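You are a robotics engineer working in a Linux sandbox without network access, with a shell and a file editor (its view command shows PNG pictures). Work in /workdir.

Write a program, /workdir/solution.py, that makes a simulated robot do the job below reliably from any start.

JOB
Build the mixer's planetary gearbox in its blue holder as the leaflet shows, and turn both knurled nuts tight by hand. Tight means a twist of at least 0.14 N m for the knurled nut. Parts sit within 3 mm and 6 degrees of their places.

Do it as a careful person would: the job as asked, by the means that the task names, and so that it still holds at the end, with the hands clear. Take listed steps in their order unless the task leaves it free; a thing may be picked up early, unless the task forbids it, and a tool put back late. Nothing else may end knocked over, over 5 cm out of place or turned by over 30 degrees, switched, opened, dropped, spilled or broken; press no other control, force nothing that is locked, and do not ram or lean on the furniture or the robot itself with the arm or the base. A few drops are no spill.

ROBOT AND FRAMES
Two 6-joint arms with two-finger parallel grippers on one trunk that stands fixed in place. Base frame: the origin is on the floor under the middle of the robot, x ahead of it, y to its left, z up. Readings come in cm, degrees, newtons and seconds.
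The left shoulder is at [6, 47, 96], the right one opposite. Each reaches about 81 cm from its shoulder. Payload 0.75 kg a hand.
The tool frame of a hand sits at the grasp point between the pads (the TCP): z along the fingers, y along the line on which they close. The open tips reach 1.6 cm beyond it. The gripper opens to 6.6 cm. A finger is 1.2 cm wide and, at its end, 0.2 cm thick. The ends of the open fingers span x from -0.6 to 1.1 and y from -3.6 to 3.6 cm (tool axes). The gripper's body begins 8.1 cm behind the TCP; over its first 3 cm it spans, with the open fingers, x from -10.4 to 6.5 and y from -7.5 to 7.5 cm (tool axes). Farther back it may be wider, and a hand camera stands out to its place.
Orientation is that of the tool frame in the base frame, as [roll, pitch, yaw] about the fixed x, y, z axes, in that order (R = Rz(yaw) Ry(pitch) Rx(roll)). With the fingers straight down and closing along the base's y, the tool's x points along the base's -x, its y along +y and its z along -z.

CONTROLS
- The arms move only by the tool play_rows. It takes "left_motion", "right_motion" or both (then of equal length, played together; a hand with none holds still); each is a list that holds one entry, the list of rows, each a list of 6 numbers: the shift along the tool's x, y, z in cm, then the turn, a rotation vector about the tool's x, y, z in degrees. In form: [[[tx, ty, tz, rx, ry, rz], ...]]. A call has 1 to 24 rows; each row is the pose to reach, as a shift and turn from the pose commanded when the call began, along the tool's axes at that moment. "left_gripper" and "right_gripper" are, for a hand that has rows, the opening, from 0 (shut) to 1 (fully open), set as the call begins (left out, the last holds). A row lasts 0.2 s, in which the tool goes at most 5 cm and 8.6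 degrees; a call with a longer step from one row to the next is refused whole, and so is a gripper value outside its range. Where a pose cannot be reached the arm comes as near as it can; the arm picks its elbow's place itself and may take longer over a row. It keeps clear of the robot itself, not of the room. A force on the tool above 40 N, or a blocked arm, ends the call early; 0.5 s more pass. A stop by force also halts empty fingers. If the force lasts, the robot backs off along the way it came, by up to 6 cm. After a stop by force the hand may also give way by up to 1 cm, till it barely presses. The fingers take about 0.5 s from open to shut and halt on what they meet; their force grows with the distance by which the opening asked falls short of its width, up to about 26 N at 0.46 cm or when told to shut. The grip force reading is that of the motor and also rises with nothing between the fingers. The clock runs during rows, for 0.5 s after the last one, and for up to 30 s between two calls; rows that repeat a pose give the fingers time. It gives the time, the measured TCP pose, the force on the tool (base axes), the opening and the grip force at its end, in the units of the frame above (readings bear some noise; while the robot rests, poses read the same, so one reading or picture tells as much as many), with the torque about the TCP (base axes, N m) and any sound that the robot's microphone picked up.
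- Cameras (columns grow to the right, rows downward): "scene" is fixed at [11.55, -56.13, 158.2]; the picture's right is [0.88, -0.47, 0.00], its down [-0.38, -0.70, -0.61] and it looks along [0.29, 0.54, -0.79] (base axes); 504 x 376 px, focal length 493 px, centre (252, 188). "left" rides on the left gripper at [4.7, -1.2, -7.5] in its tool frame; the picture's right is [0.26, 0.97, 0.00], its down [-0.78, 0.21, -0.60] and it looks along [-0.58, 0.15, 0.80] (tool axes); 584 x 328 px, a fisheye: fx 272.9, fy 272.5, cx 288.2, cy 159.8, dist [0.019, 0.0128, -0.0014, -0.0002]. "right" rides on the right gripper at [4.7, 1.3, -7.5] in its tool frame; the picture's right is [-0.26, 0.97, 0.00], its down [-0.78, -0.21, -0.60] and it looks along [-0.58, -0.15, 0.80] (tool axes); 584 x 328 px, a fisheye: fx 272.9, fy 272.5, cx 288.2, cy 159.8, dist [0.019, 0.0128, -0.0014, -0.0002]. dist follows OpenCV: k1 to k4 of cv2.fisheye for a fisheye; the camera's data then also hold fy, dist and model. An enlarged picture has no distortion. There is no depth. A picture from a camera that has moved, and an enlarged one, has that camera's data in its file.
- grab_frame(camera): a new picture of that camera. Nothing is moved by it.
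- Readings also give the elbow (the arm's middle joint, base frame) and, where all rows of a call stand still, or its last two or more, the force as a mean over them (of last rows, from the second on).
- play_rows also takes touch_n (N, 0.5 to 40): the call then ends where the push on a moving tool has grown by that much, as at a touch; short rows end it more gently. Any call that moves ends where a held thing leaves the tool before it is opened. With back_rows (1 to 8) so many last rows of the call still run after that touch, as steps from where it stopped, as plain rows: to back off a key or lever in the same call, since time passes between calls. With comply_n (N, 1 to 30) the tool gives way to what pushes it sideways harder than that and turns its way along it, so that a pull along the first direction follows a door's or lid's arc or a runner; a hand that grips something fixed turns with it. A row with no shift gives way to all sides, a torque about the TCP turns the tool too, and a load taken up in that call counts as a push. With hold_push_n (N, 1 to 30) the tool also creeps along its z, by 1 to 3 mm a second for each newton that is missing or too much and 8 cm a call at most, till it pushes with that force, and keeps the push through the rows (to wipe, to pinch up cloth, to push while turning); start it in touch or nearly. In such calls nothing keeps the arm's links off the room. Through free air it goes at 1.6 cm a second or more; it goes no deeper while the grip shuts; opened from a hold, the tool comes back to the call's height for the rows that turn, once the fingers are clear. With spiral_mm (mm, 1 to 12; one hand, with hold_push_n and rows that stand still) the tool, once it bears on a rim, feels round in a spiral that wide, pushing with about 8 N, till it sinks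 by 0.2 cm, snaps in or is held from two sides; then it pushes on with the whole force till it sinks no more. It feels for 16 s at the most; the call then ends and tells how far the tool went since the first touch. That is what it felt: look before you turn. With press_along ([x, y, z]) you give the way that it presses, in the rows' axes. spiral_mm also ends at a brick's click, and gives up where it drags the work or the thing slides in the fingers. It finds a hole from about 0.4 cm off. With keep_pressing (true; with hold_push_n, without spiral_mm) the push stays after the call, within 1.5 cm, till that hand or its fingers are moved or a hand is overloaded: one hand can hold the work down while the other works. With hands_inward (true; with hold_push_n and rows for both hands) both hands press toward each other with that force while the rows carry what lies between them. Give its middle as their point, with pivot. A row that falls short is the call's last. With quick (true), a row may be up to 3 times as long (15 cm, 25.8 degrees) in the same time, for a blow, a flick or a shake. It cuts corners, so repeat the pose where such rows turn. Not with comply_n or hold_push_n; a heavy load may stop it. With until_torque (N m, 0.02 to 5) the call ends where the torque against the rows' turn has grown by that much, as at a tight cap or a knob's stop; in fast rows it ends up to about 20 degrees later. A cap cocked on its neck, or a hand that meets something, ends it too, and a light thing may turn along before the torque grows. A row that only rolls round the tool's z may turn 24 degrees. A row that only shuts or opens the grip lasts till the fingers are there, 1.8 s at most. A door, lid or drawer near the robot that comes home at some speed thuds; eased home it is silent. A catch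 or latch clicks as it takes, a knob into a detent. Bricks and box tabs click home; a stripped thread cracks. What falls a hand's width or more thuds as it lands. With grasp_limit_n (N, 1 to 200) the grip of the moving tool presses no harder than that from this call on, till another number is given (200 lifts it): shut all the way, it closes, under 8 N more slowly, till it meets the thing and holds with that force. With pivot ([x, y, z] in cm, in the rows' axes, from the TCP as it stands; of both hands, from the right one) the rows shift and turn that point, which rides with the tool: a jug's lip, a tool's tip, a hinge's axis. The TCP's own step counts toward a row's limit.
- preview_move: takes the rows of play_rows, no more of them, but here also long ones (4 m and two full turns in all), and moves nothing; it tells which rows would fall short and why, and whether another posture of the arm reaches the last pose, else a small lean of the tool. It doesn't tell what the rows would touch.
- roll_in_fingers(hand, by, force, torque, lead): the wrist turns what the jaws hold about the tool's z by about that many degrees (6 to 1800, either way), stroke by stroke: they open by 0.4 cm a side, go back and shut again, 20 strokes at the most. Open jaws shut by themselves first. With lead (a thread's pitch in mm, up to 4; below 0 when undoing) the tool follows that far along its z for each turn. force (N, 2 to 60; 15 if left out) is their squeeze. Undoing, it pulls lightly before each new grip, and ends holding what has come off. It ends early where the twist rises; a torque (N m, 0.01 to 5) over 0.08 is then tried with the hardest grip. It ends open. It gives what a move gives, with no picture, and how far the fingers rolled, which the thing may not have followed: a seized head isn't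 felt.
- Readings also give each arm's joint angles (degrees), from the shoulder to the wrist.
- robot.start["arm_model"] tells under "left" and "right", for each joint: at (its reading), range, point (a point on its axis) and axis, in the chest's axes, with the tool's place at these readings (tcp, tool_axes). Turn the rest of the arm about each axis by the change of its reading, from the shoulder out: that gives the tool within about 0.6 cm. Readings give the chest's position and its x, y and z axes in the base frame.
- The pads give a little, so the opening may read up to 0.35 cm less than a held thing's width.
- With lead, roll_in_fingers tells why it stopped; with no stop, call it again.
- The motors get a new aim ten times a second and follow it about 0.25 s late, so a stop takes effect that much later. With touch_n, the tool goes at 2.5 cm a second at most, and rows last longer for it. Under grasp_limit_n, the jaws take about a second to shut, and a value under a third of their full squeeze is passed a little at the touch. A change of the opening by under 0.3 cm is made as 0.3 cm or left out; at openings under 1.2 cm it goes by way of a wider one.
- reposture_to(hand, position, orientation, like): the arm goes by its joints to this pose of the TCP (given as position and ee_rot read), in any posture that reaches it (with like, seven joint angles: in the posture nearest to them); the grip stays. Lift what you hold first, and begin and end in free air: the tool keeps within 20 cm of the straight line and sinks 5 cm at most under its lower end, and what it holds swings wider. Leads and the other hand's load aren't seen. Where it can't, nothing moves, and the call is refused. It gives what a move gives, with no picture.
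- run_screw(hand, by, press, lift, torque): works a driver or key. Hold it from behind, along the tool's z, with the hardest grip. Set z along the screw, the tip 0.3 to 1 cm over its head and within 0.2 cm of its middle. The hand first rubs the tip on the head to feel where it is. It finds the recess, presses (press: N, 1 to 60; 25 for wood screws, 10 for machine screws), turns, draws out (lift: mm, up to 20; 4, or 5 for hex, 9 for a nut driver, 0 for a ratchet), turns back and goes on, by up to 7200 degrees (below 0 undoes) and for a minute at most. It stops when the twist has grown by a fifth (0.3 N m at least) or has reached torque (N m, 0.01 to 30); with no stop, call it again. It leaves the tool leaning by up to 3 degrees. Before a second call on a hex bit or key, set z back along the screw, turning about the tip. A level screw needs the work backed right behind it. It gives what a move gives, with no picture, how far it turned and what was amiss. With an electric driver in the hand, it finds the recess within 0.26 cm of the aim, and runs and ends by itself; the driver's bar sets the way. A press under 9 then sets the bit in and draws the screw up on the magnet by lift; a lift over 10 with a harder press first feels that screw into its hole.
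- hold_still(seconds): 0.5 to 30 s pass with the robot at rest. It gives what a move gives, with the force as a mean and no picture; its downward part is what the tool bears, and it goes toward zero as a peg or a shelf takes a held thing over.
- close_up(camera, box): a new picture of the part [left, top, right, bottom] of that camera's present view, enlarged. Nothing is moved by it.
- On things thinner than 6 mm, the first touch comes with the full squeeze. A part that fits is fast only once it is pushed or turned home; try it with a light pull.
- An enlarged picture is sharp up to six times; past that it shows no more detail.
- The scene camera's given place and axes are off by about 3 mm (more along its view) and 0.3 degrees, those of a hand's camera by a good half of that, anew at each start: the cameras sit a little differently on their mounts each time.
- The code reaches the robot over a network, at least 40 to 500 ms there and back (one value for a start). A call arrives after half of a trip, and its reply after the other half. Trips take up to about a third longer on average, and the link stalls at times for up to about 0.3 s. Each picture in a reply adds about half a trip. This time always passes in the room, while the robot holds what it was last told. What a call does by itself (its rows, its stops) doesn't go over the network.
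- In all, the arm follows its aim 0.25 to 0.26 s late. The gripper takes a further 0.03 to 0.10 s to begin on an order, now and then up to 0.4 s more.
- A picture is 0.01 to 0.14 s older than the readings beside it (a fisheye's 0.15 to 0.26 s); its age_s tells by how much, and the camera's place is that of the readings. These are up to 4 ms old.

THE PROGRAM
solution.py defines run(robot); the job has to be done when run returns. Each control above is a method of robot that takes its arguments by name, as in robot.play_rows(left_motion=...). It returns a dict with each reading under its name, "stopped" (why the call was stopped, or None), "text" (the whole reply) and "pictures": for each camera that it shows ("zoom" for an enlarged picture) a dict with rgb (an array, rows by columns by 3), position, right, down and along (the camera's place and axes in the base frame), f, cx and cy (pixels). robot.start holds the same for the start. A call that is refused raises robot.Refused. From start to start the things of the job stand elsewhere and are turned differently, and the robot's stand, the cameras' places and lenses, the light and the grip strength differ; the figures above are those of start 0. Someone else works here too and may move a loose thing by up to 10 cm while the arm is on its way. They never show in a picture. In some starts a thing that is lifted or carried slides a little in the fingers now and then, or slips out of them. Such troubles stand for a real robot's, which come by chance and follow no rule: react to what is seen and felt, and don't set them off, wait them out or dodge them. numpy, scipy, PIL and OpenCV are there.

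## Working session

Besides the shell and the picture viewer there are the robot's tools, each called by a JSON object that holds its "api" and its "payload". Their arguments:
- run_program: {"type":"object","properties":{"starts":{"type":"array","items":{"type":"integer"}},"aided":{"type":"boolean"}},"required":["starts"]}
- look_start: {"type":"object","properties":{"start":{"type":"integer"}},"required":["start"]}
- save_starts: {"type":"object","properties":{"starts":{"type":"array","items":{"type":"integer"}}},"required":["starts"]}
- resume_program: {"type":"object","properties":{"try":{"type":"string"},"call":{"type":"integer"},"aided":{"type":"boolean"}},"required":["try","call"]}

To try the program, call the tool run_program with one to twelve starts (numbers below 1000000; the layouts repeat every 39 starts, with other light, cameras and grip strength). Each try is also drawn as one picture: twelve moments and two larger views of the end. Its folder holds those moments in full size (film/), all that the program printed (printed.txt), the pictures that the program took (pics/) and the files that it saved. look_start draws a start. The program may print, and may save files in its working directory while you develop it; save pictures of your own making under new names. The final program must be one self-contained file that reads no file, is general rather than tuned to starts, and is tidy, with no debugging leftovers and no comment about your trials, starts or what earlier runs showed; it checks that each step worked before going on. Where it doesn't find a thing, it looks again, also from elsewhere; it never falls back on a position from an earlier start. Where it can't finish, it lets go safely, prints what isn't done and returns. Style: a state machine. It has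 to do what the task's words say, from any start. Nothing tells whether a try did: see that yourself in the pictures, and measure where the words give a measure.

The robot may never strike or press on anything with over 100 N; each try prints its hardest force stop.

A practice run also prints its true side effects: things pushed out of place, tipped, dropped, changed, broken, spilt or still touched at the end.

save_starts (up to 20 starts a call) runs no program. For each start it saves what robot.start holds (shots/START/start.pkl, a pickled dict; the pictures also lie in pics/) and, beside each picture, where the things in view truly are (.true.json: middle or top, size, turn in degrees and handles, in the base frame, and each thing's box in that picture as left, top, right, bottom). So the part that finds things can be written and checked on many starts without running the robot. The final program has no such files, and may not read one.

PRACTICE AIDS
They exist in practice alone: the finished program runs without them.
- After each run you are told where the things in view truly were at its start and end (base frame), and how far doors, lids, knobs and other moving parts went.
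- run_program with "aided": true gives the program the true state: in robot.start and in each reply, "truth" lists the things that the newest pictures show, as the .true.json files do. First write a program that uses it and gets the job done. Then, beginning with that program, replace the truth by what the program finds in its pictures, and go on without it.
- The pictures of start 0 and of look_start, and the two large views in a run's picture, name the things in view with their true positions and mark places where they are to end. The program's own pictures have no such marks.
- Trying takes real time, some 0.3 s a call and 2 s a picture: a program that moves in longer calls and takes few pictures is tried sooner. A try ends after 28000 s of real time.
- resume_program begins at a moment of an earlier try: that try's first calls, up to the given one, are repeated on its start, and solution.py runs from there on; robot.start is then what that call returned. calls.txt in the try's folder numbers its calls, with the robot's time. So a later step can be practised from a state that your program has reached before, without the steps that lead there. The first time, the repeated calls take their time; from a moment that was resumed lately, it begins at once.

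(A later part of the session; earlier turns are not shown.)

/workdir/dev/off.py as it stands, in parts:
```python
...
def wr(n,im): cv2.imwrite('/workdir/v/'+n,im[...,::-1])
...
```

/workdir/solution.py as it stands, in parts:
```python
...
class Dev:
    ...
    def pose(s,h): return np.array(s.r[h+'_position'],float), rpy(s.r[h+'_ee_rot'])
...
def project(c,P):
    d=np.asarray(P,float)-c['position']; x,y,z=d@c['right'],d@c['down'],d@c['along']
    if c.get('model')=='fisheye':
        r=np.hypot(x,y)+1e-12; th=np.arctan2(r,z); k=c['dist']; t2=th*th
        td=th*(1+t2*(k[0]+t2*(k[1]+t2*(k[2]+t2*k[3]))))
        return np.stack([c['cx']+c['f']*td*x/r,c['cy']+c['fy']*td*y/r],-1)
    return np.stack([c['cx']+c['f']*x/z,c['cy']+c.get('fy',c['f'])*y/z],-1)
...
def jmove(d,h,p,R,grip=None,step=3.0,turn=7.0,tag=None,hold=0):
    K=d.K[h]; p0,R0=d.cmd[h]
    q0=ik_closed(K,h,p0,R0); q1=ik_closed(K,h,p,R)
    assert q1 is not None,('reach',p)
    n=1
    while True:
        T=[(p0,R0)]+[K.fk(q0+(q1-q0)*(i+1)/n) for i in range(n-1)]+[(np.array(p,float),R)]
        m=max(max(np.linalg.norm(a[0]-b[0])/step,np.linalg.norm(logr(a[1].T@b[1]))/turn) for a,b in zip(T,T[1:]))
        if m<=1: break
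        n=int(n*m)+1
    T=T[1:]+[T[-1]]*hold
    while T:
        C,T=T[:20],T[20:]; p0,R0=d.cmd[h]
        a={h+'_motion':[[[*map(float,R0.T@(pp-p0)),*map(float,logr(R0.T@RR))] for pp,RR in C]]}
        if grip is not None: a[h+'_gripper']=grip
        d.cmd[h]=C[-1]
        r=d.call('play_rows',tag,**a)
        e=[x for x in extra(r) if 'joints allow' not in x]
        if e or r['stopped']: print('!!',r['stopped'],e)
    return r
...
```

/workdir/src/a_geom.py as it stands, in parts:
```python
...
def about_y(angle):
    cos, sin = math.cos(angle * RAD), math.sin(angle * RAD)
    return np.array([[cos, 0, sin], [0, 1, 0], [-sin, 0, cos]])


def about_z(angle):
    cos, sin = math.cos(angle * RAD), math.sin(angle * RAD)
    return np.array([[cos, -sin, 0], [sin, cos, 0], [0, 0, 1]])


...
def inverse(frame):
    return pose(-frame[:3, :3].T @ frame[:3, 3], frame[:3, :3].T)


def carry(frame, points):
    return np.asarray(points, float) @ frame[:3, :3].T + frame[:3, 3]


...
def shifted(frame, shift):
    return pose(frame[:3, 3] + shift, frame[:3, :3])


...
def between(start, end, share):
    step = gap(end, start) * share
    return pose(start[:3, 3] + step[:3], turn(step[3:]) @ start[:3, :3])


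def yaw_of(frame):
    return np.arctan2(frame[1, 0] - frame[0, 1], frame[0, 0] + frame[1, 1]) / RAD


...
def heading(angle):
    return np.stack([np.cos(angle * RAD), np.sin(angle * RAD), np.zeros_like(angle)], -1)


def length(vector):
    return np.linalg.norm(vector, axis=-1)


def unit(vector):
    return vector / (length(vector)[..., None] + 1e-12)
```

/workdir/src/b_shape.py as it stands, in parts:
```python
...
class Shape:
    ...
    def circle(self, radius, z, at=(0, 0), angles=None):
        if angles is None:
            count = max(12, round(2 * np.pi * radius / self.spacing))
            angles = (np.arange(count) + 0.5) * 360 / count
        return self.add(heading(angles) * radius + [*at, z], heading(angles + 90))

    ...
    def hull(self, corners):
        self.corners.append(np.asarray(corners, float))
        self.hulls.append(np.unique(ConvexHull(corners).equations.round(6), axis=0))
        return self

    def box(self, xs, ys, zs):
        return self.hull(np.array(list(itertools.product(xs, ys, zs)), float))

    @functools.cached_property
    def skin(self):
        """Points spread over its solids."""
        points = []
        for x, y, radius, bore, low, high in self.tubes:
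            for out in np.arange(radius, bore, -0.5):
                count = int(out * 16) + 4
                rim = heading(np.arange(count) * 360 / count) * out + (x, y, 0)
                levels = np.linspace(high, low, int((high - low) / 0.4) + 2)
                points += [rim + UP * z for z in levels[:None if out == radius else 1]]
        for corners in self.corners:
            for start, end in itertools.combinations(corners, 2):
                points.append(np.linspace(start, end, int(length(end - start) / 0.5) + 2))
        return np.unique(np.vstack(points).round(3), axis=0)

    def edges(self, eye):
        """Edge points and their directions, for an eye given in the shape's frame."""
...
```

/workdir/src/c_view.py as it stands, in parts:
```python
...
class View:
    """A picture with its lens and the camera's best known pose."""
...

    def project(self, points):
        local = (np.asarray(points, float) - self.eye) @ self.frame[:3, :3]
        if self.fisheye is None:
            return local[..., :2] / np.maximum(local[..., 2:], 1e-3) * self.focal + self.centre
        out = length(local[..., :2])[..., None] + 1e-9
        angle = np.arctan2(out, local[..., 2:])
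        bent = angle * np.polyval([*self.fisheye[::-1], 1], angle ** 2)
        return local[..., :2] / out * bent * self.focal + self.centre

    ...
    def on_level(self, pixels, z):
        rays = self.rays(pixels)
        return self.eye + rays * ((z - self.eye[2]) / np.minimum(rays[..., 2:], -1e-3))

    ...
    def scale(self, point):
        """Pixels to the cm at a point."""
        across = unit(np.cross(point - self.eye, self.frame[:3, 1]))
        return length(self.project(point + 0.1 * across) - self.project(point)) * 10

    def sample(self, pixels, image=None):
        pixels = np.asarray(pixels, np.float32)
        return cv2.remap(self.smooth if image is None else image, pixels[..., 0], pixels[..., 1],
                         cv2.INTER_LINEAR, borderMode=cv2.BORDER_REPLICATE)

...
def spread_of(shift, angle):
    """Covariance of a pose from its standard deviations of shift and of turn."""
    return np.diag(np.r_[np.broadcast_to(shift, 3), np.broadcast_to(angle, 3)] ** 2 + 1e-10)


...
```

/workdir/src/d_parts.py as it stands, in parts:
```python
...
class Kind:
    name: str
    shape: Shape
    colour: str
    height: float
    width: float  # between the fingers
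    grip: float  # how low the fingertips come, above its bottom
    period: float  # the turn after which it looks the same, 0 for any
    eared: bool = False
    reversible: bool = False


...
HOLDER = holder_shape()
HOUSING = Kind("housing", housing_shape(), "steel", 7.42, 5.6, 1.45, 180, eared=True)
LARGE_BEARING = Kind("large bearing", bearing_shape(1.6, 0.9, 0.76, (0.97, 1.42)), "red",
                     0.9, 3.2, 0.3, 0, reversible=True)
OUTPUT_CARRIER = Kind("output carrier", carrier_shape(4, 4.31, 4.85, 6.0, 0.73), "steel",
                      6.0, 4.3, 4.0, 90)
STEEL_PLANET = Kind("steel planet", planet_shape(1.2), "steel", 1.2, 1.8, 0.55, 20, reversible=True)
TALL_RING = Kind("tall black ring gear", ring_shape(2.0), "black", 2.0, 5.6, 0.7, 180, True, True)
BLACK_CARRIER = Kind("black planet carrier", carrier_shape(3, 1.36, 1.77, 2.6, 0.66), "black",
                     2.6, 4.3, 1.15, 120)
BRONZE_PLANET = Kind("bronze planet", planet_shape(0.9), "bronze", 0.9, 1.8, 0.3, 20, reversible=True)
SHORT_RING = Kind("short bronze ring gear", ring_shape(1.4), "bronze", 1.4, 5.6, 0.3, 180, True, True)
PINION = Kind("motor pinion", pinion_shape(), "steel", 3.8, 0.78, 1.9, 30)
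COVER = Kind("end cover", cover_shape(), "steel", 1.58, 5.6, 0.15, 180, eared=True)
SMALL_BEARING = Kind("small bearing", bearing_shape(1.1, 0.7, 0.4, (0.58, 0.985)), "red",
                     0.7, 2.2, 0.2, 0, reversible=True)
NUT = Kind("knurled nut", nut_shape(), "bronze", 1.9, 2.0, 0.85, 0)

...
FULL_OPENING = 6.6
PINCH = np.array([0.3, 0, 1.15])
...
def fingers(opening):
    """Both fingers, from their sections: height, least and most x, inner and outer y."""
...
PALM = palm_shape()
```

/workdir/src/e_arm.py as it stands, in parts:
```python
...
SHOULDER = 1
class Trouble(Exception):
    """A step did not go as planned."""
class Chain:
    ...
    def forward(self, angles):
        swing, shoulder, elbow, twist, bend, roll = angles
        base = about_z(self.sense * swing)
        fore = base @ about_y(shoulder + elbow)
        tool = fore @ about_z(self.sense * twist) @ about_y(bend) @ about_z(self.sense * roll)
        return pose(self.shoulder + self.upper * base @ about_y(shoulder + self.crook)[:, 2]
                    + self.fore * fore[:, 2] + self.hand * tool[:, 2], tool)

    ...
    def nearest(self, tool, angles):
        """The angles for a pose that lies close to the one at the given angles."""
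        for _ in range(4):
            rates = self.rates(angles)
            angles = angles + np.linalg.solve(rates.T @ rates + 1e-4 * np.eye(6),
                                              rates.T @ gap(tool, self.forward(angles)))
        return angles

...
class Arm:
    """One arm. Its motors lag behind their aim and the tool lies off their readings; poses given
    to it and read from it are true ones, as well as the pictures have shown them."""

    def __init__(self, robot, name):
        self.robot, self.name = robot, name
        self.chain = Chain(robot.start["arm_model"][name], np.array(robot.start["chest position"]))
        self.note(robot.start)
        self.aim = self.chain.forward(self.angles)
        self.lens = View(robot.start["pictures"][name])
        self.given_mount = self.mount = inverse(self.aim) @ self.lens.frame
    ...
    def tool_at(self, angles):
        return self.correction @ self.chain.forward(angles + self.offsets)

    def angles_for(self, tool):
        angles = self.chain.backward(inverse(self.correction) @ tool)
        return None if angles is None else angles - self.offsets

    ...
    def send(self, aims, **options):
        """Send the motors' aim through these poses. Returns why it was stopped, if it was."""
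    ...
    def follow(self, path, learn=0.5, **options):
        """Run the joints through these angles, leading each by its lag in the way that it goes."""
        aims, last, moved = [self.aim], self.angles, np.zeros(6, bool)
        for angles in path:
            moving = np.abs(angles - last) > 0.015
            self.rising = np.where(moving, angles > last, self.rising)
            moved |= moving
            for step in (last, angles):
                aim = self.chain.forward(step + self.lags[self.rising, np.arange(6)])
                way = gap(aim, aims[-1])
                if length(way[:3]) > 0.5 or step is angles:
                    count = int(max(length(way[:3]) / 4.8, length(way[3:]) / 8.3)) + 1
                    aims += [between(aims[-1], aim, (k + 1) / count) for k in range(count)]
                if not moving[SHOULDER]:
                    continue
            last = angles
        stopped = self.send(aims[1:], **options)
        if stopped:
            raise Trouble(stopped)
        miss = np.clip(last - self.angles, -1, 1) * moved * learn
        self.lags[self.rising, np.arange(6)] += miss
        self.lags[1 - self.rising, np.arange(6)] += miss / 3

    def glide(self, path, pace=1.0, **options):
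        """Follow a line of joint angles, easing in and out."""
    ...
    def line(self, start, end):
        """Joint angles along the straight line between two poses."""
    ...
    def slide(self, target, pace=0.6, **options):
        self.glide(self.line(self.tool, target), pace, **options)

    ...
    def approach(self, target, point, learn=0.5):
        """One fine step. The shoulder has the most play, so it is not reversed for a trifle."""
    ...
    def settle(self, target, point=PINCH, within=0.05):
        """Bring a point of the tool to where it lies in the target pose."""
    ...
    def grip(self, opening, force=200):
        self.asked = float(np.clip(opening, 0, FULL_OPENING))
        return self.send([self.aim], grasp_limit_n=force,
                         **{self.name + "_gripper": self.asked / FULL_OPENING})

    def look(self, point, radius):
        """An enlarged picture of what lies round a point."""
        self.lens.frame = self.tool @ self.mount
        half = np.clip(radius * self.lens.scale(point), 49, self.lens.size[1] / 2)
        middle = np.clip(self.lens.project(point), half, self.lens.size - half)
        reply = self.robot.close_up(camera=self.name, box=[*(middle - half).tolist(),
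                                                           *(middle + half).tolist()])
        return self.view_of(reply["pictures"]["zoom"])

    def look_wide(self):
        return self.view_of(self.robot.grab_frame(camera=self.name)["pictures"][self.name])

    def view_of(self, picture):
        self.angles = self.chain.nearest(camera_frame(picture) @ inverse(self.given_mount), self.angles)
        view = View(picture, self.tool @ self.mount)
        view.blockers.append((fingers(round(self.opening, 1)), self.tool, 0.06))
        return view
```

```bash
cd /workdir; python3 - <<'E'
s=open('src/e_arm.py').read()
a=s.index("        aims, last, moved = [self.aim]"); b=s.index("        stopped = self.send(aims[1:]")
s=s[:a]+'''        aims, last, moved = [self.aim], self.angles, np.zeros(6, bool)
        lead = self.chain.nearest(self.aim, last) - last
        for angles in path:
            moving = np.abs(angles - last) > 0.015
            self.rising = np.where(moving, angles > last, self.rising)
            moved |= moving
            before, lead = lead, np.where(moved, self.lags[self.rising, np.arange(6)], lead)
            for stop in [last, angles] if abs(lead - before)[SHOULDER] > 0.6 else [angles]:
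                aim = self.chain.forward(stop + lead)
                way = gap(aim, aims[-1])
                count = int(max(length(way[:3]) / 4.8, length(way[3:]) / 8.3)) + 1
                aims += [between(aims[-1], aim, (k + 1) / count) for k in range(count)]
            last = angles
'''+s[b:]
s=s.replace('''    def view_of(self, picture):''','''    def correct(self, motion, view):
        """Take in that the world appeared in a view as if moved so."""
        back = inverse(motion)
        self.correction = back @ self.correction
        view.frame = back @ view.frame
        view.blockers = [(shape, back @ frame, grow) for shape, frame, grow in view.blockers]

    def view_of(self, picture):''')
open('src/e_arm.py','w').write(s)
E
cat > src/f_world.py <<'E'
# ----------------------------------------------------------------------------------------------
# What is known of the bench, and how the gripper gets at things on it.
# ----------------------------------------------------------------------------------------------

BENCH = 74.0
TRAVEL = BENCH + 13.5
DOWN = np.diag([-1.0, 1, -1])


@dataclass(eq=False)
class Thing:
    kind: Kind
    frame: np.ndarray
    fitted: bool = False

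    @property
    def body(self):
        return self.kind.shape, self.frame

    @property
    def middle(self):
        return carry(self.frame, UP * self.kind.height / 2)


class World:
    def __init__(self, holder):
        self.holder = holder
        self.things = []
        self.fixtures = []
        self.walls = Shape().box((0, 150), (-150, 150), (0, BENCH)).box((-40, 18), (-70, 70), (0, 89))

    def add_leaflet(self, right, left):
        foot = self.holder[0, 3] + 9.5
        self.walls.hull([(foot + x, y, BENCH + z) for y in (right, left)
                         for x, z in ((0, 0), (11, 32), (25, 0))])

    def gearbox(self):
        return [(HOLDER, self.holder)] + [thing.body for thing in self.things if thing.fitted]

    def bodies(self, but=None):
        return [(HOLDER, self.holder), *self.fixtures,
                *(thing.body for thing in self.things if thing is not but)]

    def obstacles(self, place, but=None):
        """Points on everything that stands round a place."""
        points = np.vstack([carry(frame, shape.skin) for shape, frame in self.bodies(but)])
        away = length(points[:, :2] - place[:2])
        return points[(away < 22) & (points[:, 2] > place[2] - 2.5)]

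    def clearance(self, tool, opening, points):
        """The gripper's room, less an allowance that grows with the distance from its tips."""
        hand = fingers(round(opening, 1))
        corners = np.vstack(hand.corners + PALM.corners)
        reach = length(corners - PINCH)
        corners = carry(tool, corners)
        room = (self.walls.distance(corners) - 0.07 * reach)[corners[:, 2] > BENCH + 9.9 * 0]
        room = (self.walls.distance(corners) - 0.07 * reach)[reach > opening / 2 + 2].min()
        local = carry(inverse(tool), points[points[:, 2] > corners[:, 2].min() - 0.03])
        allowance = 0.04 * np.maximum(1.6 - local[:, 2], 0)
        for shape, near in ((hand, (np.abs(local[:, 0]) < 4.2) & (local[:, 2] < 2.6)),
                            (PALM, local[:, 2] < -5.5)):
            near &= np.abs(local[:, 1]) < 8.5
            room = (shape.distance(local[near]) - allowance[near]).min(initial=room)
        return room


def grasp(kind, lean, yaw):
    """The tool's pose in the frame of a part that it holds. The fingers lean about the line on
    which they close: with the camera below them for a positive lean, else with it above."""
    rotation = about_z(yaw) @ about_y(-lean) @ DOWN
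    height = kind.grip + 0.45 * abs(math.cos(lean * RAD)) + 0.55 * abs(math.sin(lean * RAD))
    return pose(UP * height - rotation @ PINCH, rotation)


def stances(world, arm, kind, frame, opening, rise, but):
    """The cost of each lean and yaw at which the arm can hold a part that stands so."""
    points = world.obstacles(carry(frame, UP * kind.grip), but)
    own = carry(frame, kind.shape.skin)
    own = own[length(kind.shape.skin[:, :2]) > kind.width / 2 + 0.15] if kind.eared else own[:0]
    points = np.vstack([points, own])
    costs = {}
    for lean, yaw in itertools.product(range(-50, 51, 5), range(0, 360, 10)):
        tool = frame @ grasp(kind, lean, yaw)
        strain = max(arm.strain(tool), arm.strain(shifted(tool, UP * rise)))
        if strain < 1:
            room = min(world.clearance(tool, width, points)
                       for width in {opening, kind.width if kind.eared else opening})
            if room > 0.03:
                costs[lean, yaw] = 2 * strain ** 2 + 12 * max(0, 0.6 - room) ** 2
    return costs


@dataclass
class Plan:
    arm: Arm
    lean: float
    pick_yaw: float
    place_yaw: float
    cost: float


def plan_transfer(world, arms, thing, goal, rise):
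    """The easiest way for one arm to take a part and bring it to the goal, or None."""
    kind, plans = thing.kind, []
    for arm in arms:
        picks = stances(world, arm, kind, thing.frame, open_for(kind), 5, thing)
        places = stances(world, arm, kind, goal, kind.width + 0.5, rise, thing) if picks else {}
        for (lean, pick_yaw), (same, place_yaw) in itertools.product(picks, places):
            if lean == same and not (kind.eared and (pick_yaw - place_yaw) % 180):
                sight = ((lean + 26 - kind.slant) / 40) ** 2 + (lean / 32) ** 2
                plans.append(Plan(arm, lean, pick_yaw, place_yaw,
                                  picks[lean, pick_yaw] + places[lean, place_yaw] + sight))
    return min(plans, key=lambda plan: plan.cost, default=None)


def open_for(kind):
    return min(kind.width + 1.6, FULL_OPENING)


def lifted(arm, angles, level):
    """Raise the arm at its shoulder till the whole gripper is above a level."""
    corners = np.vstack([PINCH, *PALM.corners])
    angles = angles.copy()
    for _ in range(3):
        points = carry(arm.tool_at(angles), corners)
        lowest = points[points[:, 2].argmin()]
        angles[SHOULDER] -= max(0, level - lowest[2]) / length((lowest - arm.chain.shoulder)[:2]) / RAD
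    return angles


def travel(arm, target, hang=0.0, **options):
    """Go over everything on the bench to a pose."""
    start, end = arm.angles, arm.angles_for(target)
    if end is None:
        raise Trouble("out of reach")
    count = int(np.abs(end - start).max() / 5) + 2
    over = [lifted(arm, angles, TRAVEL + hang) for angles in np.linspace(start, end, count)]
    arm.glide([*np.linspace(start, over[0], 4)[1:], *over[1:], *np.linspace(over[-1], end, 4)[1:]],
              **options)


def viewpoint(arm, point, lean, yaw, distance):
    """The tool's pose from which its camera sees a point just ahead of the fingertips."""
    rotation = about_z(yaw) @ about_y(-lean) @ DOWN
    eye = arm.mount[:3, 3]
    return pose(point - rotation @ (eye + unit(np.array([1.0, 0, 1.6]) - eye) * distance), rotation)


def bearing(arm, point):
    way = point - arm.chain.shoulder
    return math.atan2(way[1], way[0]) / RAD


def find_viewpoint(world, arm, point, distance, lean, turned):
    """The viewpoint nearest to the wished lean and turn from the arm's own line, or None."""
    choices = sorted(itertools.product(range(-50, 51, 5), range(-90, 91, 10)),
                     key=lambda choice: math.hypot(choice[0] - lean, (choice[1] - turned) / 2))
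    points = world.obstacles(point)
    for lean, turned in choices:
        tool = viewpoint(arm, point, lean, bearing(arm, point) + turned + 180 * (lean < 0), distance)
        if arm.strain(tool) < 0.7 and world.clearance(tool, FULL_OPENING, points) > 2.5:
            return tool
    return None
E
sed -i '/9.9 \* 0/d' src/f_world.py
sed -i 's/    reversible: bool = False/    reversible: bool = False\n    slant: float = 0.0  # from how far off the vertical it is best watched/' src/d_parts.py
cat > src/g_see.py <<'E'
# ----------------------------------------------------------------------------------------------
# Finding the holder, and learning from it how the arms and cameras lie off their readings.
# ----------------------------------------------------------------------------------------------


def blobs(mask, least):
    count, labels, stats, middles = cv2.connectedComponentsWithStats(mask.astype(np.uint8))
    return [(labels == k, middles[k]) for k in range(1, count) if stats[k, 4] >= least]


def holder_guesses(view):
    """Places on the bench where something blue of about the holder's size lies."""
    red, green, blue = np.moveaxis(view.smooth + 8, 2, 0)
    guesses = []
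    for mask, middle in blobs((blue > 1.3 * red) & (blue > 1.06 * green), 40):
        place = view.on_level(middle, BENCH + 1.5)
        if 15 < mask.sum() / view.scale(place) ** 2 < 200 and abs(place[1]) < 30 and place[0] < 66:
            guesses.append(pose([*place[:2], BENCH]))
    return guesses


def fit_holder(view, frame, spread, search):
    first = fit([view], [(HOLDER, frame)], frame[:3, 3], spread, search=search, reach=0.6, grain=0.12)
    frame = first.motion @ frame
    second = fit([view], [(HOLDER, frame)], frame[:3, 3], spread, reach=0.25)
    second.motion = second.motion @ first.motion
    return second


def solve_offsets(arms, sights, seen):
    """Joint offsets of the arms, and the holder's pose, from sights of it: each the arm, its
    angles and the holder's pose in its camera's frame."""
    def holder_of(values):
        return pose(seen[:3, 3] + values[:3], yaw=yaw_of(seen) + values[3])

    def misses(values):
        offsets = dict(zip(arms, values[4:].reshape(-1, 6)))
        found = [values[:4] / (0.5, 0.5, 0.05, 0.4), values[4:] / 3]
        for arm, angles, holder in sights:
            believed = arm.chain.forward(angles + offsets[arm]) @ arm.mount @ holder
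            found.append(gap(believed, holder_of(values)) / np.repeat([0.2, 0.4], 3))
        return np.concatenate(found)

    values = least_squares(misses, np.zeros(4 + 6 * len(arms)), loss="soft_l1").x
    for arm, offsets in zip(arms, values[4:].reshape(-1, 6)):
        arm.offsets = offsets
    return holder_of(values)
E
cat > src/h_job.py <<'E'
# ----------------------------------------------------------------------------------------------
# The job.
# ----------------------------------------------------------------------------------------------


class Job:
    def __init__(self, robot):
        self.robot = robot
        self.arms = [Arm(robot, name) for name in ("left", "right")]
        self.world = None
        self.arm = None

    def park(self, arm):
        arm.correction = np.eye(4)
        travel(arm, pose(arm.chain.shoulder + (24, 0, 8), DOWN))

    def use(self, arm):
        if self.arm not in (None, arm):
            self.park(self.arm)
        self.arm = arm

    def scene_view(self, point=None, radius=0.0):
        whole = View(self.robot.start["pictures"]["scene"])
        if point is None:
            return View(self.robot.grab_frame(camera="scene")["pictures"]["scene"])
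        half = np.minimum(whole.size / whole.size[1] * max(32, radius * whole.scale(point)), whole.size / 2)
        middle = np.clip(whole.project(point), half, whole.size - half)
        box = [*(middle - half).tolist(), *(middle + half).tolist()]
        return View(self.robot.close_up(camera="scene", box=box)["pictures"]["zoom"])

    def find_holder(self):
        best = None
        for guess in holder_guesses(self.scene_view()):
            view = self.scene_view(guess[:3, 3], 9)
            found = fit_holder(view, guess, spread_of([3, 3, 0.01], [0.01, 0.01, 1]), 5)
            if best is None or found.match > best[0]:
                best = found.match, found.motion @ guess
        self.world = World(pose([*best[1][:2, 3], BENCH], yaw=yaw_of(best[1])))

    def calibrate(self):
        world, seen, sights = self.world, self.world.holder, []
        for arm in self.arms:
            self.use(arm)
            stands = [(28, 25, 0), (22, 30, 35), (22, 30, -35), (22, 5, 0), (21, -20, 30), (19, -35, 20), (19, -30, -25)]
            for distance, lean, turned in stands:
                target = find_viewpoint(world, arm, world.holder[:3, 3] + 2 * UP, distance, lean, turned)
                if target is None:
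                    continue
                travel(arm, target)
                known = any(arm is sight[0] for sight in sights)
                view = arm.look(world.holder[:3, 3] + 2 * UP, 9 if known else 14)
                found = fit_holder(view, world.holder, spread_of(1, 2) if known else spread_of(2, 4), 2.5 if known else 6)
                note("holder", arm.name, found.match, gap(found.motion @ world.holder, world.holder))
                if found.match > 0.55:
                    sights.append((arm, arm.angles, inverse(view.frame) @ found.motion @ world.holder))
                    world.holder = solve_offsets(self.arms, sights, seen)
                if distance == 28 or lean == -35:
                    self.find_fingers(arm)
            note(arm.offsets, world.holder[:3, 3], yaw_of(world.holder))

    def find_fingers(self, arm):
        view = arm.look(carry(arm.tool, [0.3, 0, 1]), 4.5)
        view.blockers, view.frame = [], arm.mount
        found = fit([view], [(fingers(round(arm.opening, 1)), np.eye(4))], np.zeros(3), spread_of(0.2, 0.01), reach=0.35)
        note("fingers", found.match, found.motion[:3, 3])

    def locate(self, arm, thing, search):
        """Look at a loose part; correct where it lies and how the arm stands to the bench."""
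        kind = thing.kind
        view = arm.look(thing.middle, max(kind.height, kind.width + 2.5 * kind.eared) * 0.6 + search + 0.6)
        others = [(*body, 0.05) for body in self.world.bodies(thing)]
        turns = np.arange(0, kind.period, 7) if 0 < kind.period <= 30 and search > 0.5 else [0]
        tries = []
        for angle in turns:
            frame = thing.frame @ pose(yaw=angle)
            spread = spread_of([search, search, 0.4], [0.6, 0.6, 4 if kind.period else 0.01])
            found = fit([view], [(kind.shape, frame)], thing.middle, spread, others, search, 0.2, 0.05)
            tries.append((found.match, found.motion @ frame))
        match, frame = max(tries, key=lambda entry: entry[0])
        note("locate", kind.name, match, gap(frame, thing.frame))
        thing.frame = pose([*frame[:2, 3], thing.frame[2, 3]], yaw=yaw_of(frame))
        arm.correct(frame @ inverse(thing.frame), view)
        return match

    def pick(self, thing, plan):
        arm, kind = plan.arm, thing.kind
        self.use(arm)
        tool = thing.frame @ grasp(kind, plan.lean, plan.pick_yaw)
        yaw = yaw_of(thing.frame) + plan.pick_yaw

        def target(height=0.0):
            turned = plan.pick_yaw if kind.eared else yaw - yaw_of(thing.frame)
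            return shifted(thing.frame @ grasp(kind, plan.lean, turned), UP * height)

        above = kind.height - kind.grip + 2.5
        back = -heading(yaw) * above * max(0, math.tan(plan.lean * RAD) - 0.2)
        arm.correction = np.eye(4)
        travel(arm, shifted(target(above), back), **{arm.name + "_gripper": 1.0})
        self.locate(arm, thing, 1.5)
        arm.grip(open_for(kind))
        near = min(1.2, above - 2)
        arm.glide(arm.line(arm.tool, target(above - 1.7)) + arm.line(target(above - 1.7), target(near)), 0.5)
        self.locate(arm, thing, 0.4)
        arm.settle(target(0.4), within=0.1)
        arm.settle(target(), within=0.07)
        note("at", arm.miss(target(), PINCH))
        self.grip = inverse(arm.tool) @ thing.frame
        arm.grip(0, 12)
        arm.grip(0)
        self.grip[1, 3] -= carry(self.grip, UP * (kind.grip + 0.5))[1]
        note("opening", arm.opening)
        arm.slide(shifted(arm.tool, UP * 5), 0.5)
        self.check_grip(arm, thing)

    def check_grip(self, arm, thing, view=None):
        kind = thing.kind
        thing.frame = arm.tool @ self.grip
        if view is None:
            view = arm.look(thing.middle, max(kind.height, kind.width + 2.5 * kind.eared) * 0.55 + 0.5)
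        found = fit([view], [thing.body], carry(arm.tool, PINCH), spread_of(0.15, [1.5, 1.5, 3 if kind.period else 0.01]), reach=0.15)
        note("grip", found.match, gap(found.motion @ thing.frame, thing.frame), np.sqrt(np.diag(found.spread)))
        thing.frame = found.motion @ thing.frame
        self.grip = inverse(arm.tool) @ thing.frame

    def sight_gearbox(self, arm, point, radius, held=None, search=0.0):
        view = arm.look(point, radius)
        others = [(held.kind.shape, arm.tool @ self.grip, 0.08)] if held else []
        found = fit([view], self.world.gearbox(), point, spread_of(0.4, 0.7), others, search, 0.25)
        note("gearbox", found.match, found.count, gap(found.motion @ pose(point), pose(point)))
        arm.correct(found.motion, view)
        return view

    def refit(self, view, thing, others, spread, reach=0.12):
        found = fit([view], [thing.body], thing.middle, spread, others + [(*body, 0.02) for body in self.world.bodies(thing)], reach=reach)
        note("refit", thing.kind.name, found.match, found.count, gap(found.motion @ thing.frame, thing.frame))
        thing.frame = found.motion @ thing.frame
        return found.match

    def place(self, thing, plan, seat, entry, release, host):
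        arm, kind = plan.arm, thing.kind
        arm.correction = np.eye(4)
        wished = seat() @ grasp(kind, plan.lean, plan.place_yaw)
        foot = lambda: self.grip[:3, 3]

        def target(height):
            goal = shifted(seat(), UP * height)
            turned = yaw_of(inverse(goal) @ wished @ self.grip)
            return goal @ pose(yaw=180 * round(turned / 180) if kind.eared else turned) @ inverse(self.grip)

        travel(arm, target(max(entry + 1.5, BENCH + 10.5 - seat()[2, 3] - kind.grip)), kind.grip + 0.5)
        for height, search in ((entry + 0.5, 1.0), (entry + 0.25, 0), (entry + 0.2, 0)):
            view = self.sight_gearbox(arm, seat()[:3, 3] + UP * entry, 5.5, thing, search)
            self.check_grip(arm, thing, view)
            if host:
                self.refit(view, host, [], spread_of([0.04, 0.04, 0.02], [0.3, 0.3, 3]))
            note("miss", arm.miss(target(height), foot()))
            if search:
                above = arm.tool[2, 3] - target(0)[2, 3]
                arm.glide(arm.line(arm.tool, target(above)) + arm.line(target(above), target(height + 0.3)), 0.4)
            arm.settle(target(height), foot())
        height = entry + 0.2
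        while height > release:
            height = max(release, height - (0.25 if height > entry - 0.4 else 0.5))
            arm.approach(target(height), foot(), 0.2)
            miss = arm.miss(target(height), foot())
            note("down", height, miss, arm.force)
            if miss[2] < -0.3:
                break
        self.sight_gearbox(arm, seat()[:3, 3] + UP * entry, 5.5, thing)
        arm.grip(kind.width + 0.5)
        goal = shifted(target(0), 0) @ self.grip
        arm.slide(shifted(arm.tool, UP * max(3, BENCH + 11.5 - arm.tool[2, 3])), 0.4)
        arm.grip(FULL_OPENING)
        thing.frame = goal
        view = self.sight_gearbox(arm, goal[:3, 3], 5.5, search=0.6)
        self.refit(view, thing, [], spread_of(0.1, [1, 1, 5 if kind.period else 0.01]), 0.2)
        thing.fitted = True
E
mkdir -p dev; cat > dev/harness.py <<'E'
# ---- development harness ----
import pickle, time, os, traceback
np.set_printoptions(precision=2, suppress=True, linewidth=220)
class DBG: n=0; views=[]; log=[]; robot=None; t0=time.time(); truth={}; last=None
def note(*a):
    print('%d:'%DBG.n, *[('%.2f'%x if isinstance(x,(float,np.floating)) else x) for x in a])
class Proxy:
    def __init__(s,r): s._r=r; s.start=r.start; s.Refused=r.Refused; s._truth(r.start)
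    def _truth(s,r):
        if r.get('truth'): DBG.last=r['truth']
    def __getattr__(s,name):
        f=getattr(s._r,name)
        def call(**k):
            DBG.n+=1; r=f(**k); s._truth(r)
            ex=[l for l in r['text'].split('\n') if not l.startswith(('left_','right_','chest','time_s','truth')) and 'joints allow' not in l and 'cx and cy' not in l and 'stops so far' not in l]
            if ex and name not in('close_up','grab_frame'): print('%d: !!'%DBG.n,name,ex)
            DBG.log.append(dict(n=DBG.n,name=name,args=k,r={a:b for a,b in r.items() if a not in('pictures','text')}))
            return r
        return call
_init=View.__init__
def _vinit(s,picture,frame=None):
    _init(s,picture,frame); s.n=DBG.n; s.marks=[]; s.meta={k:v for k,v in picture.items() if k!='rgb'}
    flush_views(); DBG.views.append(s)
View.__init__=_vinit
def flush_views(keep=3):
    while len(DBG.views)>keep:
        v=DBG.views.pop(0)
        if not v.marks: continue
        im=cv2.resize((255*(v.rgb/255.)**.8).astype(np.uint8),None,fx=1.5,fy=1.5,interpolation=cv2.INTER_CUBIC)
        for k,px in enumerate(v.marks[-4:]):
            for u in (px+.5)*1.5-.5: cv2.circle(im,tuple(np.round(u*16).astype(int).tolist()),13,[(255,0,0),(0,255,255),(255,0,255),(255,255,0)][k],-1,cv2.LINE_AA,4)
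        cv2.imwrite('dbg_%04d.jpg'%v.n,im[...,::-1])
_fit=fit
def fit(views,bodies,pivot,spread,others=(),*a,**k):
    r=_fit(views,bodies,pivot,spread,others,*a,**k)
    for v in views:
        key=tuple(id(b[0]) for b in bodies); px=v.edges([(s,r.motion@f) for s,f in bodies],others)[1]
        if getattr(v,'key',None)==key:
            if r.match>=v.best: v.marks[-1]=px; v.best=r.match
        else: v.marks.append(px); v.key=key; v.best=r.match
        DBG.log.append(dict(fit=v.n,meta=v.meta,frame=v.frame,bodies=[(shape_name(s),f) for s,f in bodies],others=[(shape_name(s),f,g) for s,f,g in [*others,*v.blockers]],motion=r.motion,match=r.match))
    return r
KINDS_BY={'gearbox housing':HOUSING,'large ball bearing':LARGE_BEARING,'output carrier':OUTPUT_CARRIER,'steel planet gear':STEEL_PLANET,'tall black ring gear':TALL_RING,'black planet carrier':BLACK_CARRIER,'bronze planet gear':BRONZE_PLANET,'short bronze ring gear':SHORT_RING,'motor pinion':PINION,'gearbox end cover':COVER,'small ball bearing':SMALL_BEARING,'knurled nut':NUT}
def shape_name(s):
    for n,k in globals().items():
        if k is s or (isinstance(k,Kind) and k.shape is s): return n
    return round(2*abs(s.corners[0][0][1]),1) if len(s.corners)==6 else None
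def true_thing(x):
    k=KINDS_BY[x['name']]; return Thing(k,pose([*x['centre'][:2],x['foot_top_z'][0]],yaw=x['yaw']+90*k.eared))
def show_truth(kind):
    for x in DBG.last or []:
        if KINDS_BY.get(x['name']) is kind: print('   truth',x['centre'],x['foot_top_z'],'yaw',x['yaw'],'tilt',x['tilt'])
def dump(job):
    flush_views(0); pickle.dump(DBG.log,open('log.pkl','wb')); print('real %.0f s, cpu %.0f s, calls %d'%(time.time()-DBG.t0,time.process_time(),DBG.n))
E
cat > dev/t1.py <<'E'
def run(robot):
    robot=Proxy(robot); job=Job(robot)
    try:
        for arm in job.arms: job.park(arm)
        job.find_holder(); w=job.world; note(w.holder[:3,3]); w.add_leaflet(w.holder[1,3]-26,w.holder[1,3]+24)
        seen={}
        for x in robot.start['truth']+DBG.last:
            if x['name'] in KINDS_BY: seen[x['name'],tuple(x['centre'])]=x
        w.things=[true_thing(x) for x in seen.values()]; print(len(w.things))
        job.calibrate()
        arm=job.arm
        for o in (4,2,1,0.4,0,6.6): arm.grip(o); job.find_fingers(arm); note(arm.opening)
        get=lambda k:[t for t in w.things if t.kind is k and not t.fitted][0]
        H=get(HOUSING)
        for thing,seat,entry,release,host in ((H,lambda:w.holder@pose([0,0,2.4]),1.2,0,None),(get(LARGE_BEARING),lambda:H.frame@pose([0,0,1.42]),.9,.7,H)):
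            plan=plan_transfer(w,job.arms,thing,seat(),entry+3); print(thing.kind.name,plan.arm.name,plan.lean,plan.pick_yaw,plan.place_yaw,plan.cost)
            job.pick(thing,plan); job.place(thing,plan,seat,entry,release,host); note(thing.frame[:3,3]); show_truth(thing.kind)
    except Exception: traceback.print_exc()
    finally: dump(job)
E
cat > mk <<'E'
#!/bin/sh
cd /workdir; (for f in src/*.py; do cat $f; printf '\n\n'; done; for f in "$@"; do cat dev/$f.py; done) > solution.py; python3 -m py_compile solution.py
E
chmod +x mk; ./mk harness t1
```

```text
(no output)
```

{"api": "run_program", "payload": {"starts": [1], "aided": true}}

```text
start 1: the program ran to its end; ended at 8 s after 3 calls; force stops 0; side effects: none; picture: runs/011_start1/film.png
truly, at the start (base frame, cm): gearbox housing middle [35.1, 2.9, 77.8], turned -102.0 degrees; large ball bearing middle [44.6, 24.8, 74.4], turned -134.0 degrees; output carrier middle [37.1, -40.6, 77.0], turned 153.0 degrees; black planet carrier middle [48.2, -28.5, 77.3], turned -90.0 degrees; motor pinion middle [51.2, -4.5, 75.9], turned 167.0 degrees; steel planet gear middle [29.9, -7.4, 74.6], turned -117.0 degrees; steel planet gear middle [36.7, -24.3, 74.6], turned 77.0 degrees; steel planet gear middle [39.8, -32.7, 74.6], turned -87.0 degrees; steel planet gear middle [26.6, -16.4, 74.6], turned -68.0 degrees; bronze planet gear middle [36.6, -7.6, 74.5], turned 61.0 degrees; bronze planet gear middle [34.7, -11.9, 74.5], turned -2.0 degrees; bronze planet gear middle [43.7, -13.8, 74.5], turned 20.0 degrees; tall black ring gear middle [32.6, 23.1, 75.0], turned -164.0 degrees; short bronze ring gear middle [40.2, 13.6, 74.7], turned -173.0 degrees; gearbox end cover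 middle [53.7, 24.8, 74.8], turned 125.0 degrees; small ball bearing middle [58.0, -35.4, 74.4], turned 52.0 degrees
truly, at the end (base frame, cm): gearbox housing middle [35.1, 2.9, 77.8], turned -102.0 degrees; large ball bearing middle [44.6, 24.8, 74.4], turned -134.0 degrees; output carrier middle [37.1, -40.6, 77.0], turned 153.0 degrees; black planet carrier middle [48.2, -28.5, 77.3], turned -90.0 degrees; motor pinion middle [51.2, -4.5, 75.9], turned 167.0 degrees; steel planet gear middle [29.9, -7.4, 74.6], turned -117.0 degrees; steel planet gear middle [36.7, -24.3, 74.6], turned 77.0 degrees; steel planet gear middle [39.8, -32.7, 74.6], turned -87.0 degrees; steel planet gear middle [26.6, -16.4, 74.6], turned -68.0 degrees; bronze planet gear middle [36.6, -7.6, 74.5], turned 61.0 degrees; bronze planet gear middle [34.7, -11.9, 74.5], turned -2.0 degrees; bronze planet gear middle [43.7, -13.8, 74.5], turned 20.0 degrees; tall black ring gear middle [32.6, 23.1, 75.0], turned -164.0 degrees; short bronze ring gear middle [40.2, 13.6, 74.7], turned -173.0 degrees; gearbox end cover middle [53.7, 24.8, 74.8], turned 125.0 degrees; small ball bearing middle [58.0, -35.4, 74.4], turned 52.0 degrees
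Traceback (most recent call last):
  File "solution.py", line 1261, in run
    job.find_holder(); w=job.world; note(w.holder[:3,3]); w.add_leaflet(w.holder[1,3]-26,w.holder[1,3]+24)
    ~~~~~~~~~~~~~~~^^
  File "solution.py", line 1061, in find_holder
    self.world = World(pose([*best[1][:2, 3], BENCH], yaw=yaw_of(best[1])))
                              ~~~~^^^
TypeError: 'NoneType' object is not subscriptable
real 4 s, cpu 1 s, calls 3
```

```bash
cd /workdir; cat >> dev/lib.py <<'E'
def loadpic(d,n):
    f=glob.glob(f'{d}/pics/{n:03d}_*.png')[0]; c=json.load(open(f[:-4]+'.json')); c={k:(np.array(v) if isinstance(v,list) else v) for k,v in c.items()}
    c['rgb']=cv2.imread(f)[...,::-1].copy(); return c
E
ls runs/011_start1/pics; cat > /tmp/t.py <<'E'
exec(open('/workdir/dev/lib.py').read())
v=View(loadpic('runs/011_start1',int(sorted(os.listdir('runs/011_start1/pics'))[-1][:3])))
red, green, blue = np.moveaxis(v.smooth + 8, 2, 0)
for m,mid in blobs((blue > 1.3 * red) & (blue > 1.06 * green), 20): p=v.on_level(mid,75.5); print(p,m.sum()/v.scale(p)**2)
u=v.project([45.7,-8.5,74.6]).astype(int); print(v.smooth[u[1],u[0]]); wr('a.png',v.rgb)
E
python3 /tmp/t.py
```

```text
000_left.json
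000_left.png
000_right.json
000_right.png
000_scene.json
000_scene.png
004_scene.json
004_scene.png
[47.433 -3.388 75.5  ] 7.662631412705245
[46.294 -4.324 75.5  ] 1.9602599727677492
[43.647 -2.942 75.5  ] 7.157615318975331
[112.149 126.42  140.199]
```

View /workdir/v/a.png

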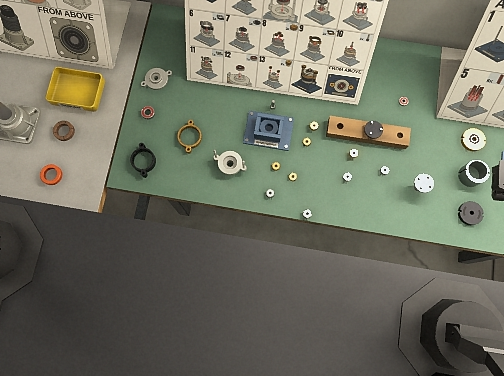

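```bash
cd /workdir; cat > /tmp/t.py <<'E'
exec(open('/workdir/dev/lib.py').read())
HH=pickle.load(open('/tmp/HH.pkl','rb'))
def chroma(c): l=np.log(c+8); return np.stack([l[...,0]-l[...,1],l[...,2]-l[...,1]],-1)
B=[];Hs=[]
for s in range(20):
  for cam in('scene','left','right'):
    v=View(start(s)['pictures'][cam]); ch=chroma(v.smooth); m=(ch[...,0]<-.08)&(ch[...,1]<-.03)&(v.smooth[...,1]>50)
    if m.mean()<.02: print('few',s,cam); continue
    b=np.median(ch[m],0); B.append(np.r_[b,np.median(v.smooth[m][:,1]),np.percentile(length(ch[m]-b),[50,90])])
    if cam=='scene' and s in HH:
        P=HH[s]+np.array([[x,y,.6] for x in(-2,0,2) for y in(-4.5,4.5)]+[[x,y,3.6] for x in(-2.3,2.3) for y in(-2,0,2)]); c=v.sample(v.project(P)[None],ch)[0]-b; Hs.append(np.r_[np.percentile(c[:,0],[20,80]),np.percentile(c[:,1],[20,80])])
B=np.array(B)
for k in range(3): print(np.percentile(B[k::3],[0,50,100],axis=0))
print(np.array(Hs))
E
python3 /tmp/t.py
```

```text
[[ -0.281  -0.267 126.949   0.007   0.029]
 [ -0.174  -0.19  156.778   0.013   0.034]
 [ -0.099  -0.115 182.245   0.02    0.2  ]]
[[ -0.217  -0.258 117.628   0.008   0.026]
 [ -0.176  -0.195 147.514   0.013   0.03 ]
 [ -0.123  -0.14  162.477   0.016   0.039]]
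[[ -0.203  -0.232 133.463   0.007   0.028]
 [ -0.171  -0.183 170.487   0.01    0.034]
 [ -0.124  -0.131 202.433   0.018   0.046]]
[[ 0.03   0.044  0.29   0.305]
 [-0.023 -0.005  0.296  0.336]
 [ 0.025  0.04   0.288  0.311]
 [-0.029  0.074  0.224  0.335]
 [ 0.025  0.09   0.245  0.296]
 [-0.036 -0.002  0.308  0.345]
 [-0.022 -0.006  0.278  0.322]
 [ 0.055  0.09   0.263  0.297]
 [-0.014 -0.002  0.297  0.331]
 [ 0.044  0.098  0.267  0.306]
 [-0.033 -0.003  0.29   0.34 ]
 [-0.027  0.011  0.281  0.319]
 [ 0.041  0.21   0.137  0.305]
 [-0.024 -0.003  0.274  0.331]
 [-0.017 -0.     0.288  0.314]]
```

```bash
cd /workdir; python3 - <<'E'
s=open('src/c_view.py').read()
s=s.replace('''    def project(self, points):''','''    @functools.cached_property
    def tint(self):
        """How much redder and bluer than the green bench each pixel is, and how much lighter."""
        red, green, blue = np.moveaxis(np.log(self.smooth + 8), 2, 0)
        tint = np.stack([red - green, blue - green, green], -1)
        greenish = (tint[..., 0] < -0.07) & (np.abs(tint[..., 1] + 0.19) < 0.12) & (green > 4.2)
        return tint - (np.median(tint[greenish], 0) if greenish.any() else (-0.17, -0.19, 5.1))

    def project(self, points):''')
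open('src/c_view.py','w').write(s)
s=open('src/g_see.py').read()
s=s.replace("    red, green, blue = np.moveaxis(view.smooth + 8, 2, 0)\n","    redder, bluer, _ = np.moveaxis(view.tint, 2, 0)\n").replace("(blue > 1.3 * red) & (blue > 1.06 * green)","(bluer > 0.15) & (bluer > redder + 0.13)")
open('src/g_see.py','w').write(s)
E
./mk harness t1
```

```text
(no output)
```

{"api": "run_program", "payload": {"starts": [1], "aided": true}}

```text
start 1: the program ran to its end; ended at 149 s after 94 calls; force stops 0; side effects: none; picture: runs/012_start1/film.png
truly, at the start (base frame, cm): gearbox housing middle [35.1, 2.9, 77.8], turned -102.0 degrees; large ball bearing middle [44.6, 24.8, 74.4], turned -134.0 degrees; output carrier middle [37.1, -40.6, 77.0], turned 153.0 degrees; black planet carrier middle [48.2, -28.5, 77.3], turned -90.0 degrees; motor pinion middle [51.2, -4.5, 75.9], turned 167.0 degrees; steel planet gear middle [29.9, -7.4, 74.6], turned -117.0 degrees; steel planet gear middle [36.7, -24.3, 74.6], turned 77.0 degrees; steel planet gear middle [39.8, -32.7, 74.6], turned -87.0 degrees; steel planet gear middle [26.6, -16.4, 74.6], turned -68.0 degrees; bronze planet gear middle [36.6, -7.6, 74.5], turned 61.0 degrees; bronze planet gear middle [34.7, -11.9, 74.5], turned -2.0 degrees; bronze planet gear middle [43.7, -13.8, 74.5], turned 20.0 degrees; tall black ring gear middle [32.6, 23.1, 75.0], turned -164.0 degrees; short bronze ring gear middle [40.2, 13.6, 74.7], turned -173.0 degrees; gearbox end cover middle [53.7, 24.8, 74.8], turned 125.0 degrees; small ball bearing middle [58.0, -35.4, 74.4], turned 52.0 degrees
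truly, at the end (base frame, cm): gearbox housing middle [45.1, -4.5, 80.2], turned -89.0 degrees; large ball bearing middle [44.6, 24.8, 74.4], turned -134.0 degrees; output carrier middle [37.1, -40.6, 77.0], turned 153.0 degrees; black planet carrier middle [48.2, -28.5, 77.3], turned -90.0 degrees; motor pinion middle [51.2, -4.5, 75.9], turned 167.0 degrees; steel planet gear middle [29.9, -7.4, 74.6], turned -117.0 degrees; steel planet gear middle [36.7, -24.3, 74.6], turned 77.0 degrees; steel planet gear middle [39.8, -32.7, 74.6], turned -87.0 degrees; steel planet gear middle [26.6, -16.4, 74.6], turned -68.0 degrees; bronze planet gear middle [36.6, -7.6, 74.5], turned 61.0 degrees; bronze planet gear middle [34.7, -11.9, 74.5], turned -2.0 degrees; bronze planet gear middle [43.7, -13.8, 74.5], turned 20.0 degrees; tall black ring gear middle [32.6, 23.1, 75.0], turned -164.0 degrees; short bronze ring gear middle [40.2, 13.6, 74.7], turned -173.0 degrees; gearbox end cover middle [53.7, 24.8, 74.8], turned 125.0 degrees; small ball bearing middle [58.0, -35.4, 74.4], turned 52.0 degrees

27: holder right 0.82 [ 0.21 -1.68 -0.76 -0.29  3.82 -4.32]
28: fingers 0.72 [ 0.1   0.08 -0.37]
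30: holder right 0.85 [ 0.03 -0.2  -0.24 -0.73  0.29 -0.37]
32: holder right 0.82 [0.01 0.16 0.05 0.02 0.64 0.29]
34: holder right 0.82 [ 0.04  0.02  0.08 -0.06  0.44  0.01]
37: holder right 0.68 [ 0.1   0.06 -0.05  0.06  0.1  -0.08]
39: holder right 0.81 [ 0.11  0.03  0.07  0.04 -0.06 -0.05]
40: fingers 0.77 [ 0.1   0.08 -0.37]
44: holder right 0.81 [ 0.12  0.05  0.14 -0.12 -0.04  0.1 ]
44: [ 1.55  0.43 -0.17 -2.38 -2.67 -2.12] [45.42 -3.94 74.  ] 1.01
46: fingers 0.79 [ 0.11  0.09 -0.4 ]
46: 3.99
48: fingers 0.62 [ 0.09  0.09 -0.34]
48: 1.99
50: fingers 0.69 [-0.    0.06 -0.1 ]
50: 1.01
52: fingers 0.74 [-0.12  0.02  0.19]
52: 0.38
54: fingers 0.73 [-0.09  0.03 -0.03]
54: 0.00
56: fingers 0.76 [ 0.14  0.1  -0.48]
56: 6.54
housing right -10 270 270 0.25765625000000003
60: locate housing 0.76 [0.26 0.52 0.2  0.27 0.1  1.27]
63: locate housing 0.75 [-0.01 -0.02  0.1   0.14 -0.   -0.12]
67: at [-0.03 -0.05 -0.05 -0.3   0.48 -0.1 ]
69: opening 5.53
71: grip 0.68 [-0.01 -0.06 -0.01 -0.11 -0.26 -0.06] [0.   0.   0.01 0.08 0.06 0.07]
73: gearbox 0.77 57 [ 0.13  0.09 -0.08  0.12  0.09 -0.07]
73: grip 0.60 [-0.01 -0.02 -0.02 -0.09  0.01 -0.02] [0.   0.   0.01 0.04 0.07 0.11]
73: miss [ 0.09  0.04 -4.85  0.07 -0.05  0.12]
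80: gearbox 0.66 108 [-0.08 -0.03  0.09  0.09  0.01 -0.01]
80: grip 0.72 [0.   0.03 0.04 0.32 0.14 0.03] [0.   0.   0.01 0.06 0.06 0.06]
80: miss [ 0.02 -0.16 -0.22 -0.19 -0.43 -0.11]
86: gearbox 0.64 108 [ 0.03  0.    0.03  0.11 -0.07  0.05]
86: grip 0.74 [ 0.   -0.01 -0.02 -0.11 -0.08  0.01] [0.   0.   0.01 0.06 0.06 0.06]
86: miss [ 0.11 -0.08  0.05  0.12 -0.06  0.1 ]
88: down 1.15 [-0.03 -0.05 -0.2  -0.22  0.21 -0.11] [10.   9.  -3.3]
89: down 0.90 [-0.21 -0.04 -0.35 -0.53  0.51  0.31] [-0.8 -0.1  0. ]
90: gearbox 0.78 85 [-0.01 -0.02 -0.04 -0.14  0.02  0.01]
94: gearbox 0.37 324 [ 0.05  0.05  0.04  0.07 -0.05 -0.04]
94: refit housing 0.83 497 [-0.   -0.03  0.11 -0.05  0.18  1.21]
94: [45.42 -3.97 76.52]
   truth [45.1, -4.5, 80.2] [76.4, 83.9] yaw -89.0 tilt 0
Traceback (most recent call last):
  File "solution.py", line 1280, in run
    plan=plan_transfer(w,job.arms,thing,seat(),entry+3); print(thing.kind.name,plan.arm.name,plan.lean,plan.pick_yaw,plan.place_yaw,plan.cost)
                                                                               ^^^^^^^^
AttributeError: 'NoneType' object has no attribute 'arm'
real 119 s, cpu 6 s, calls 94
```

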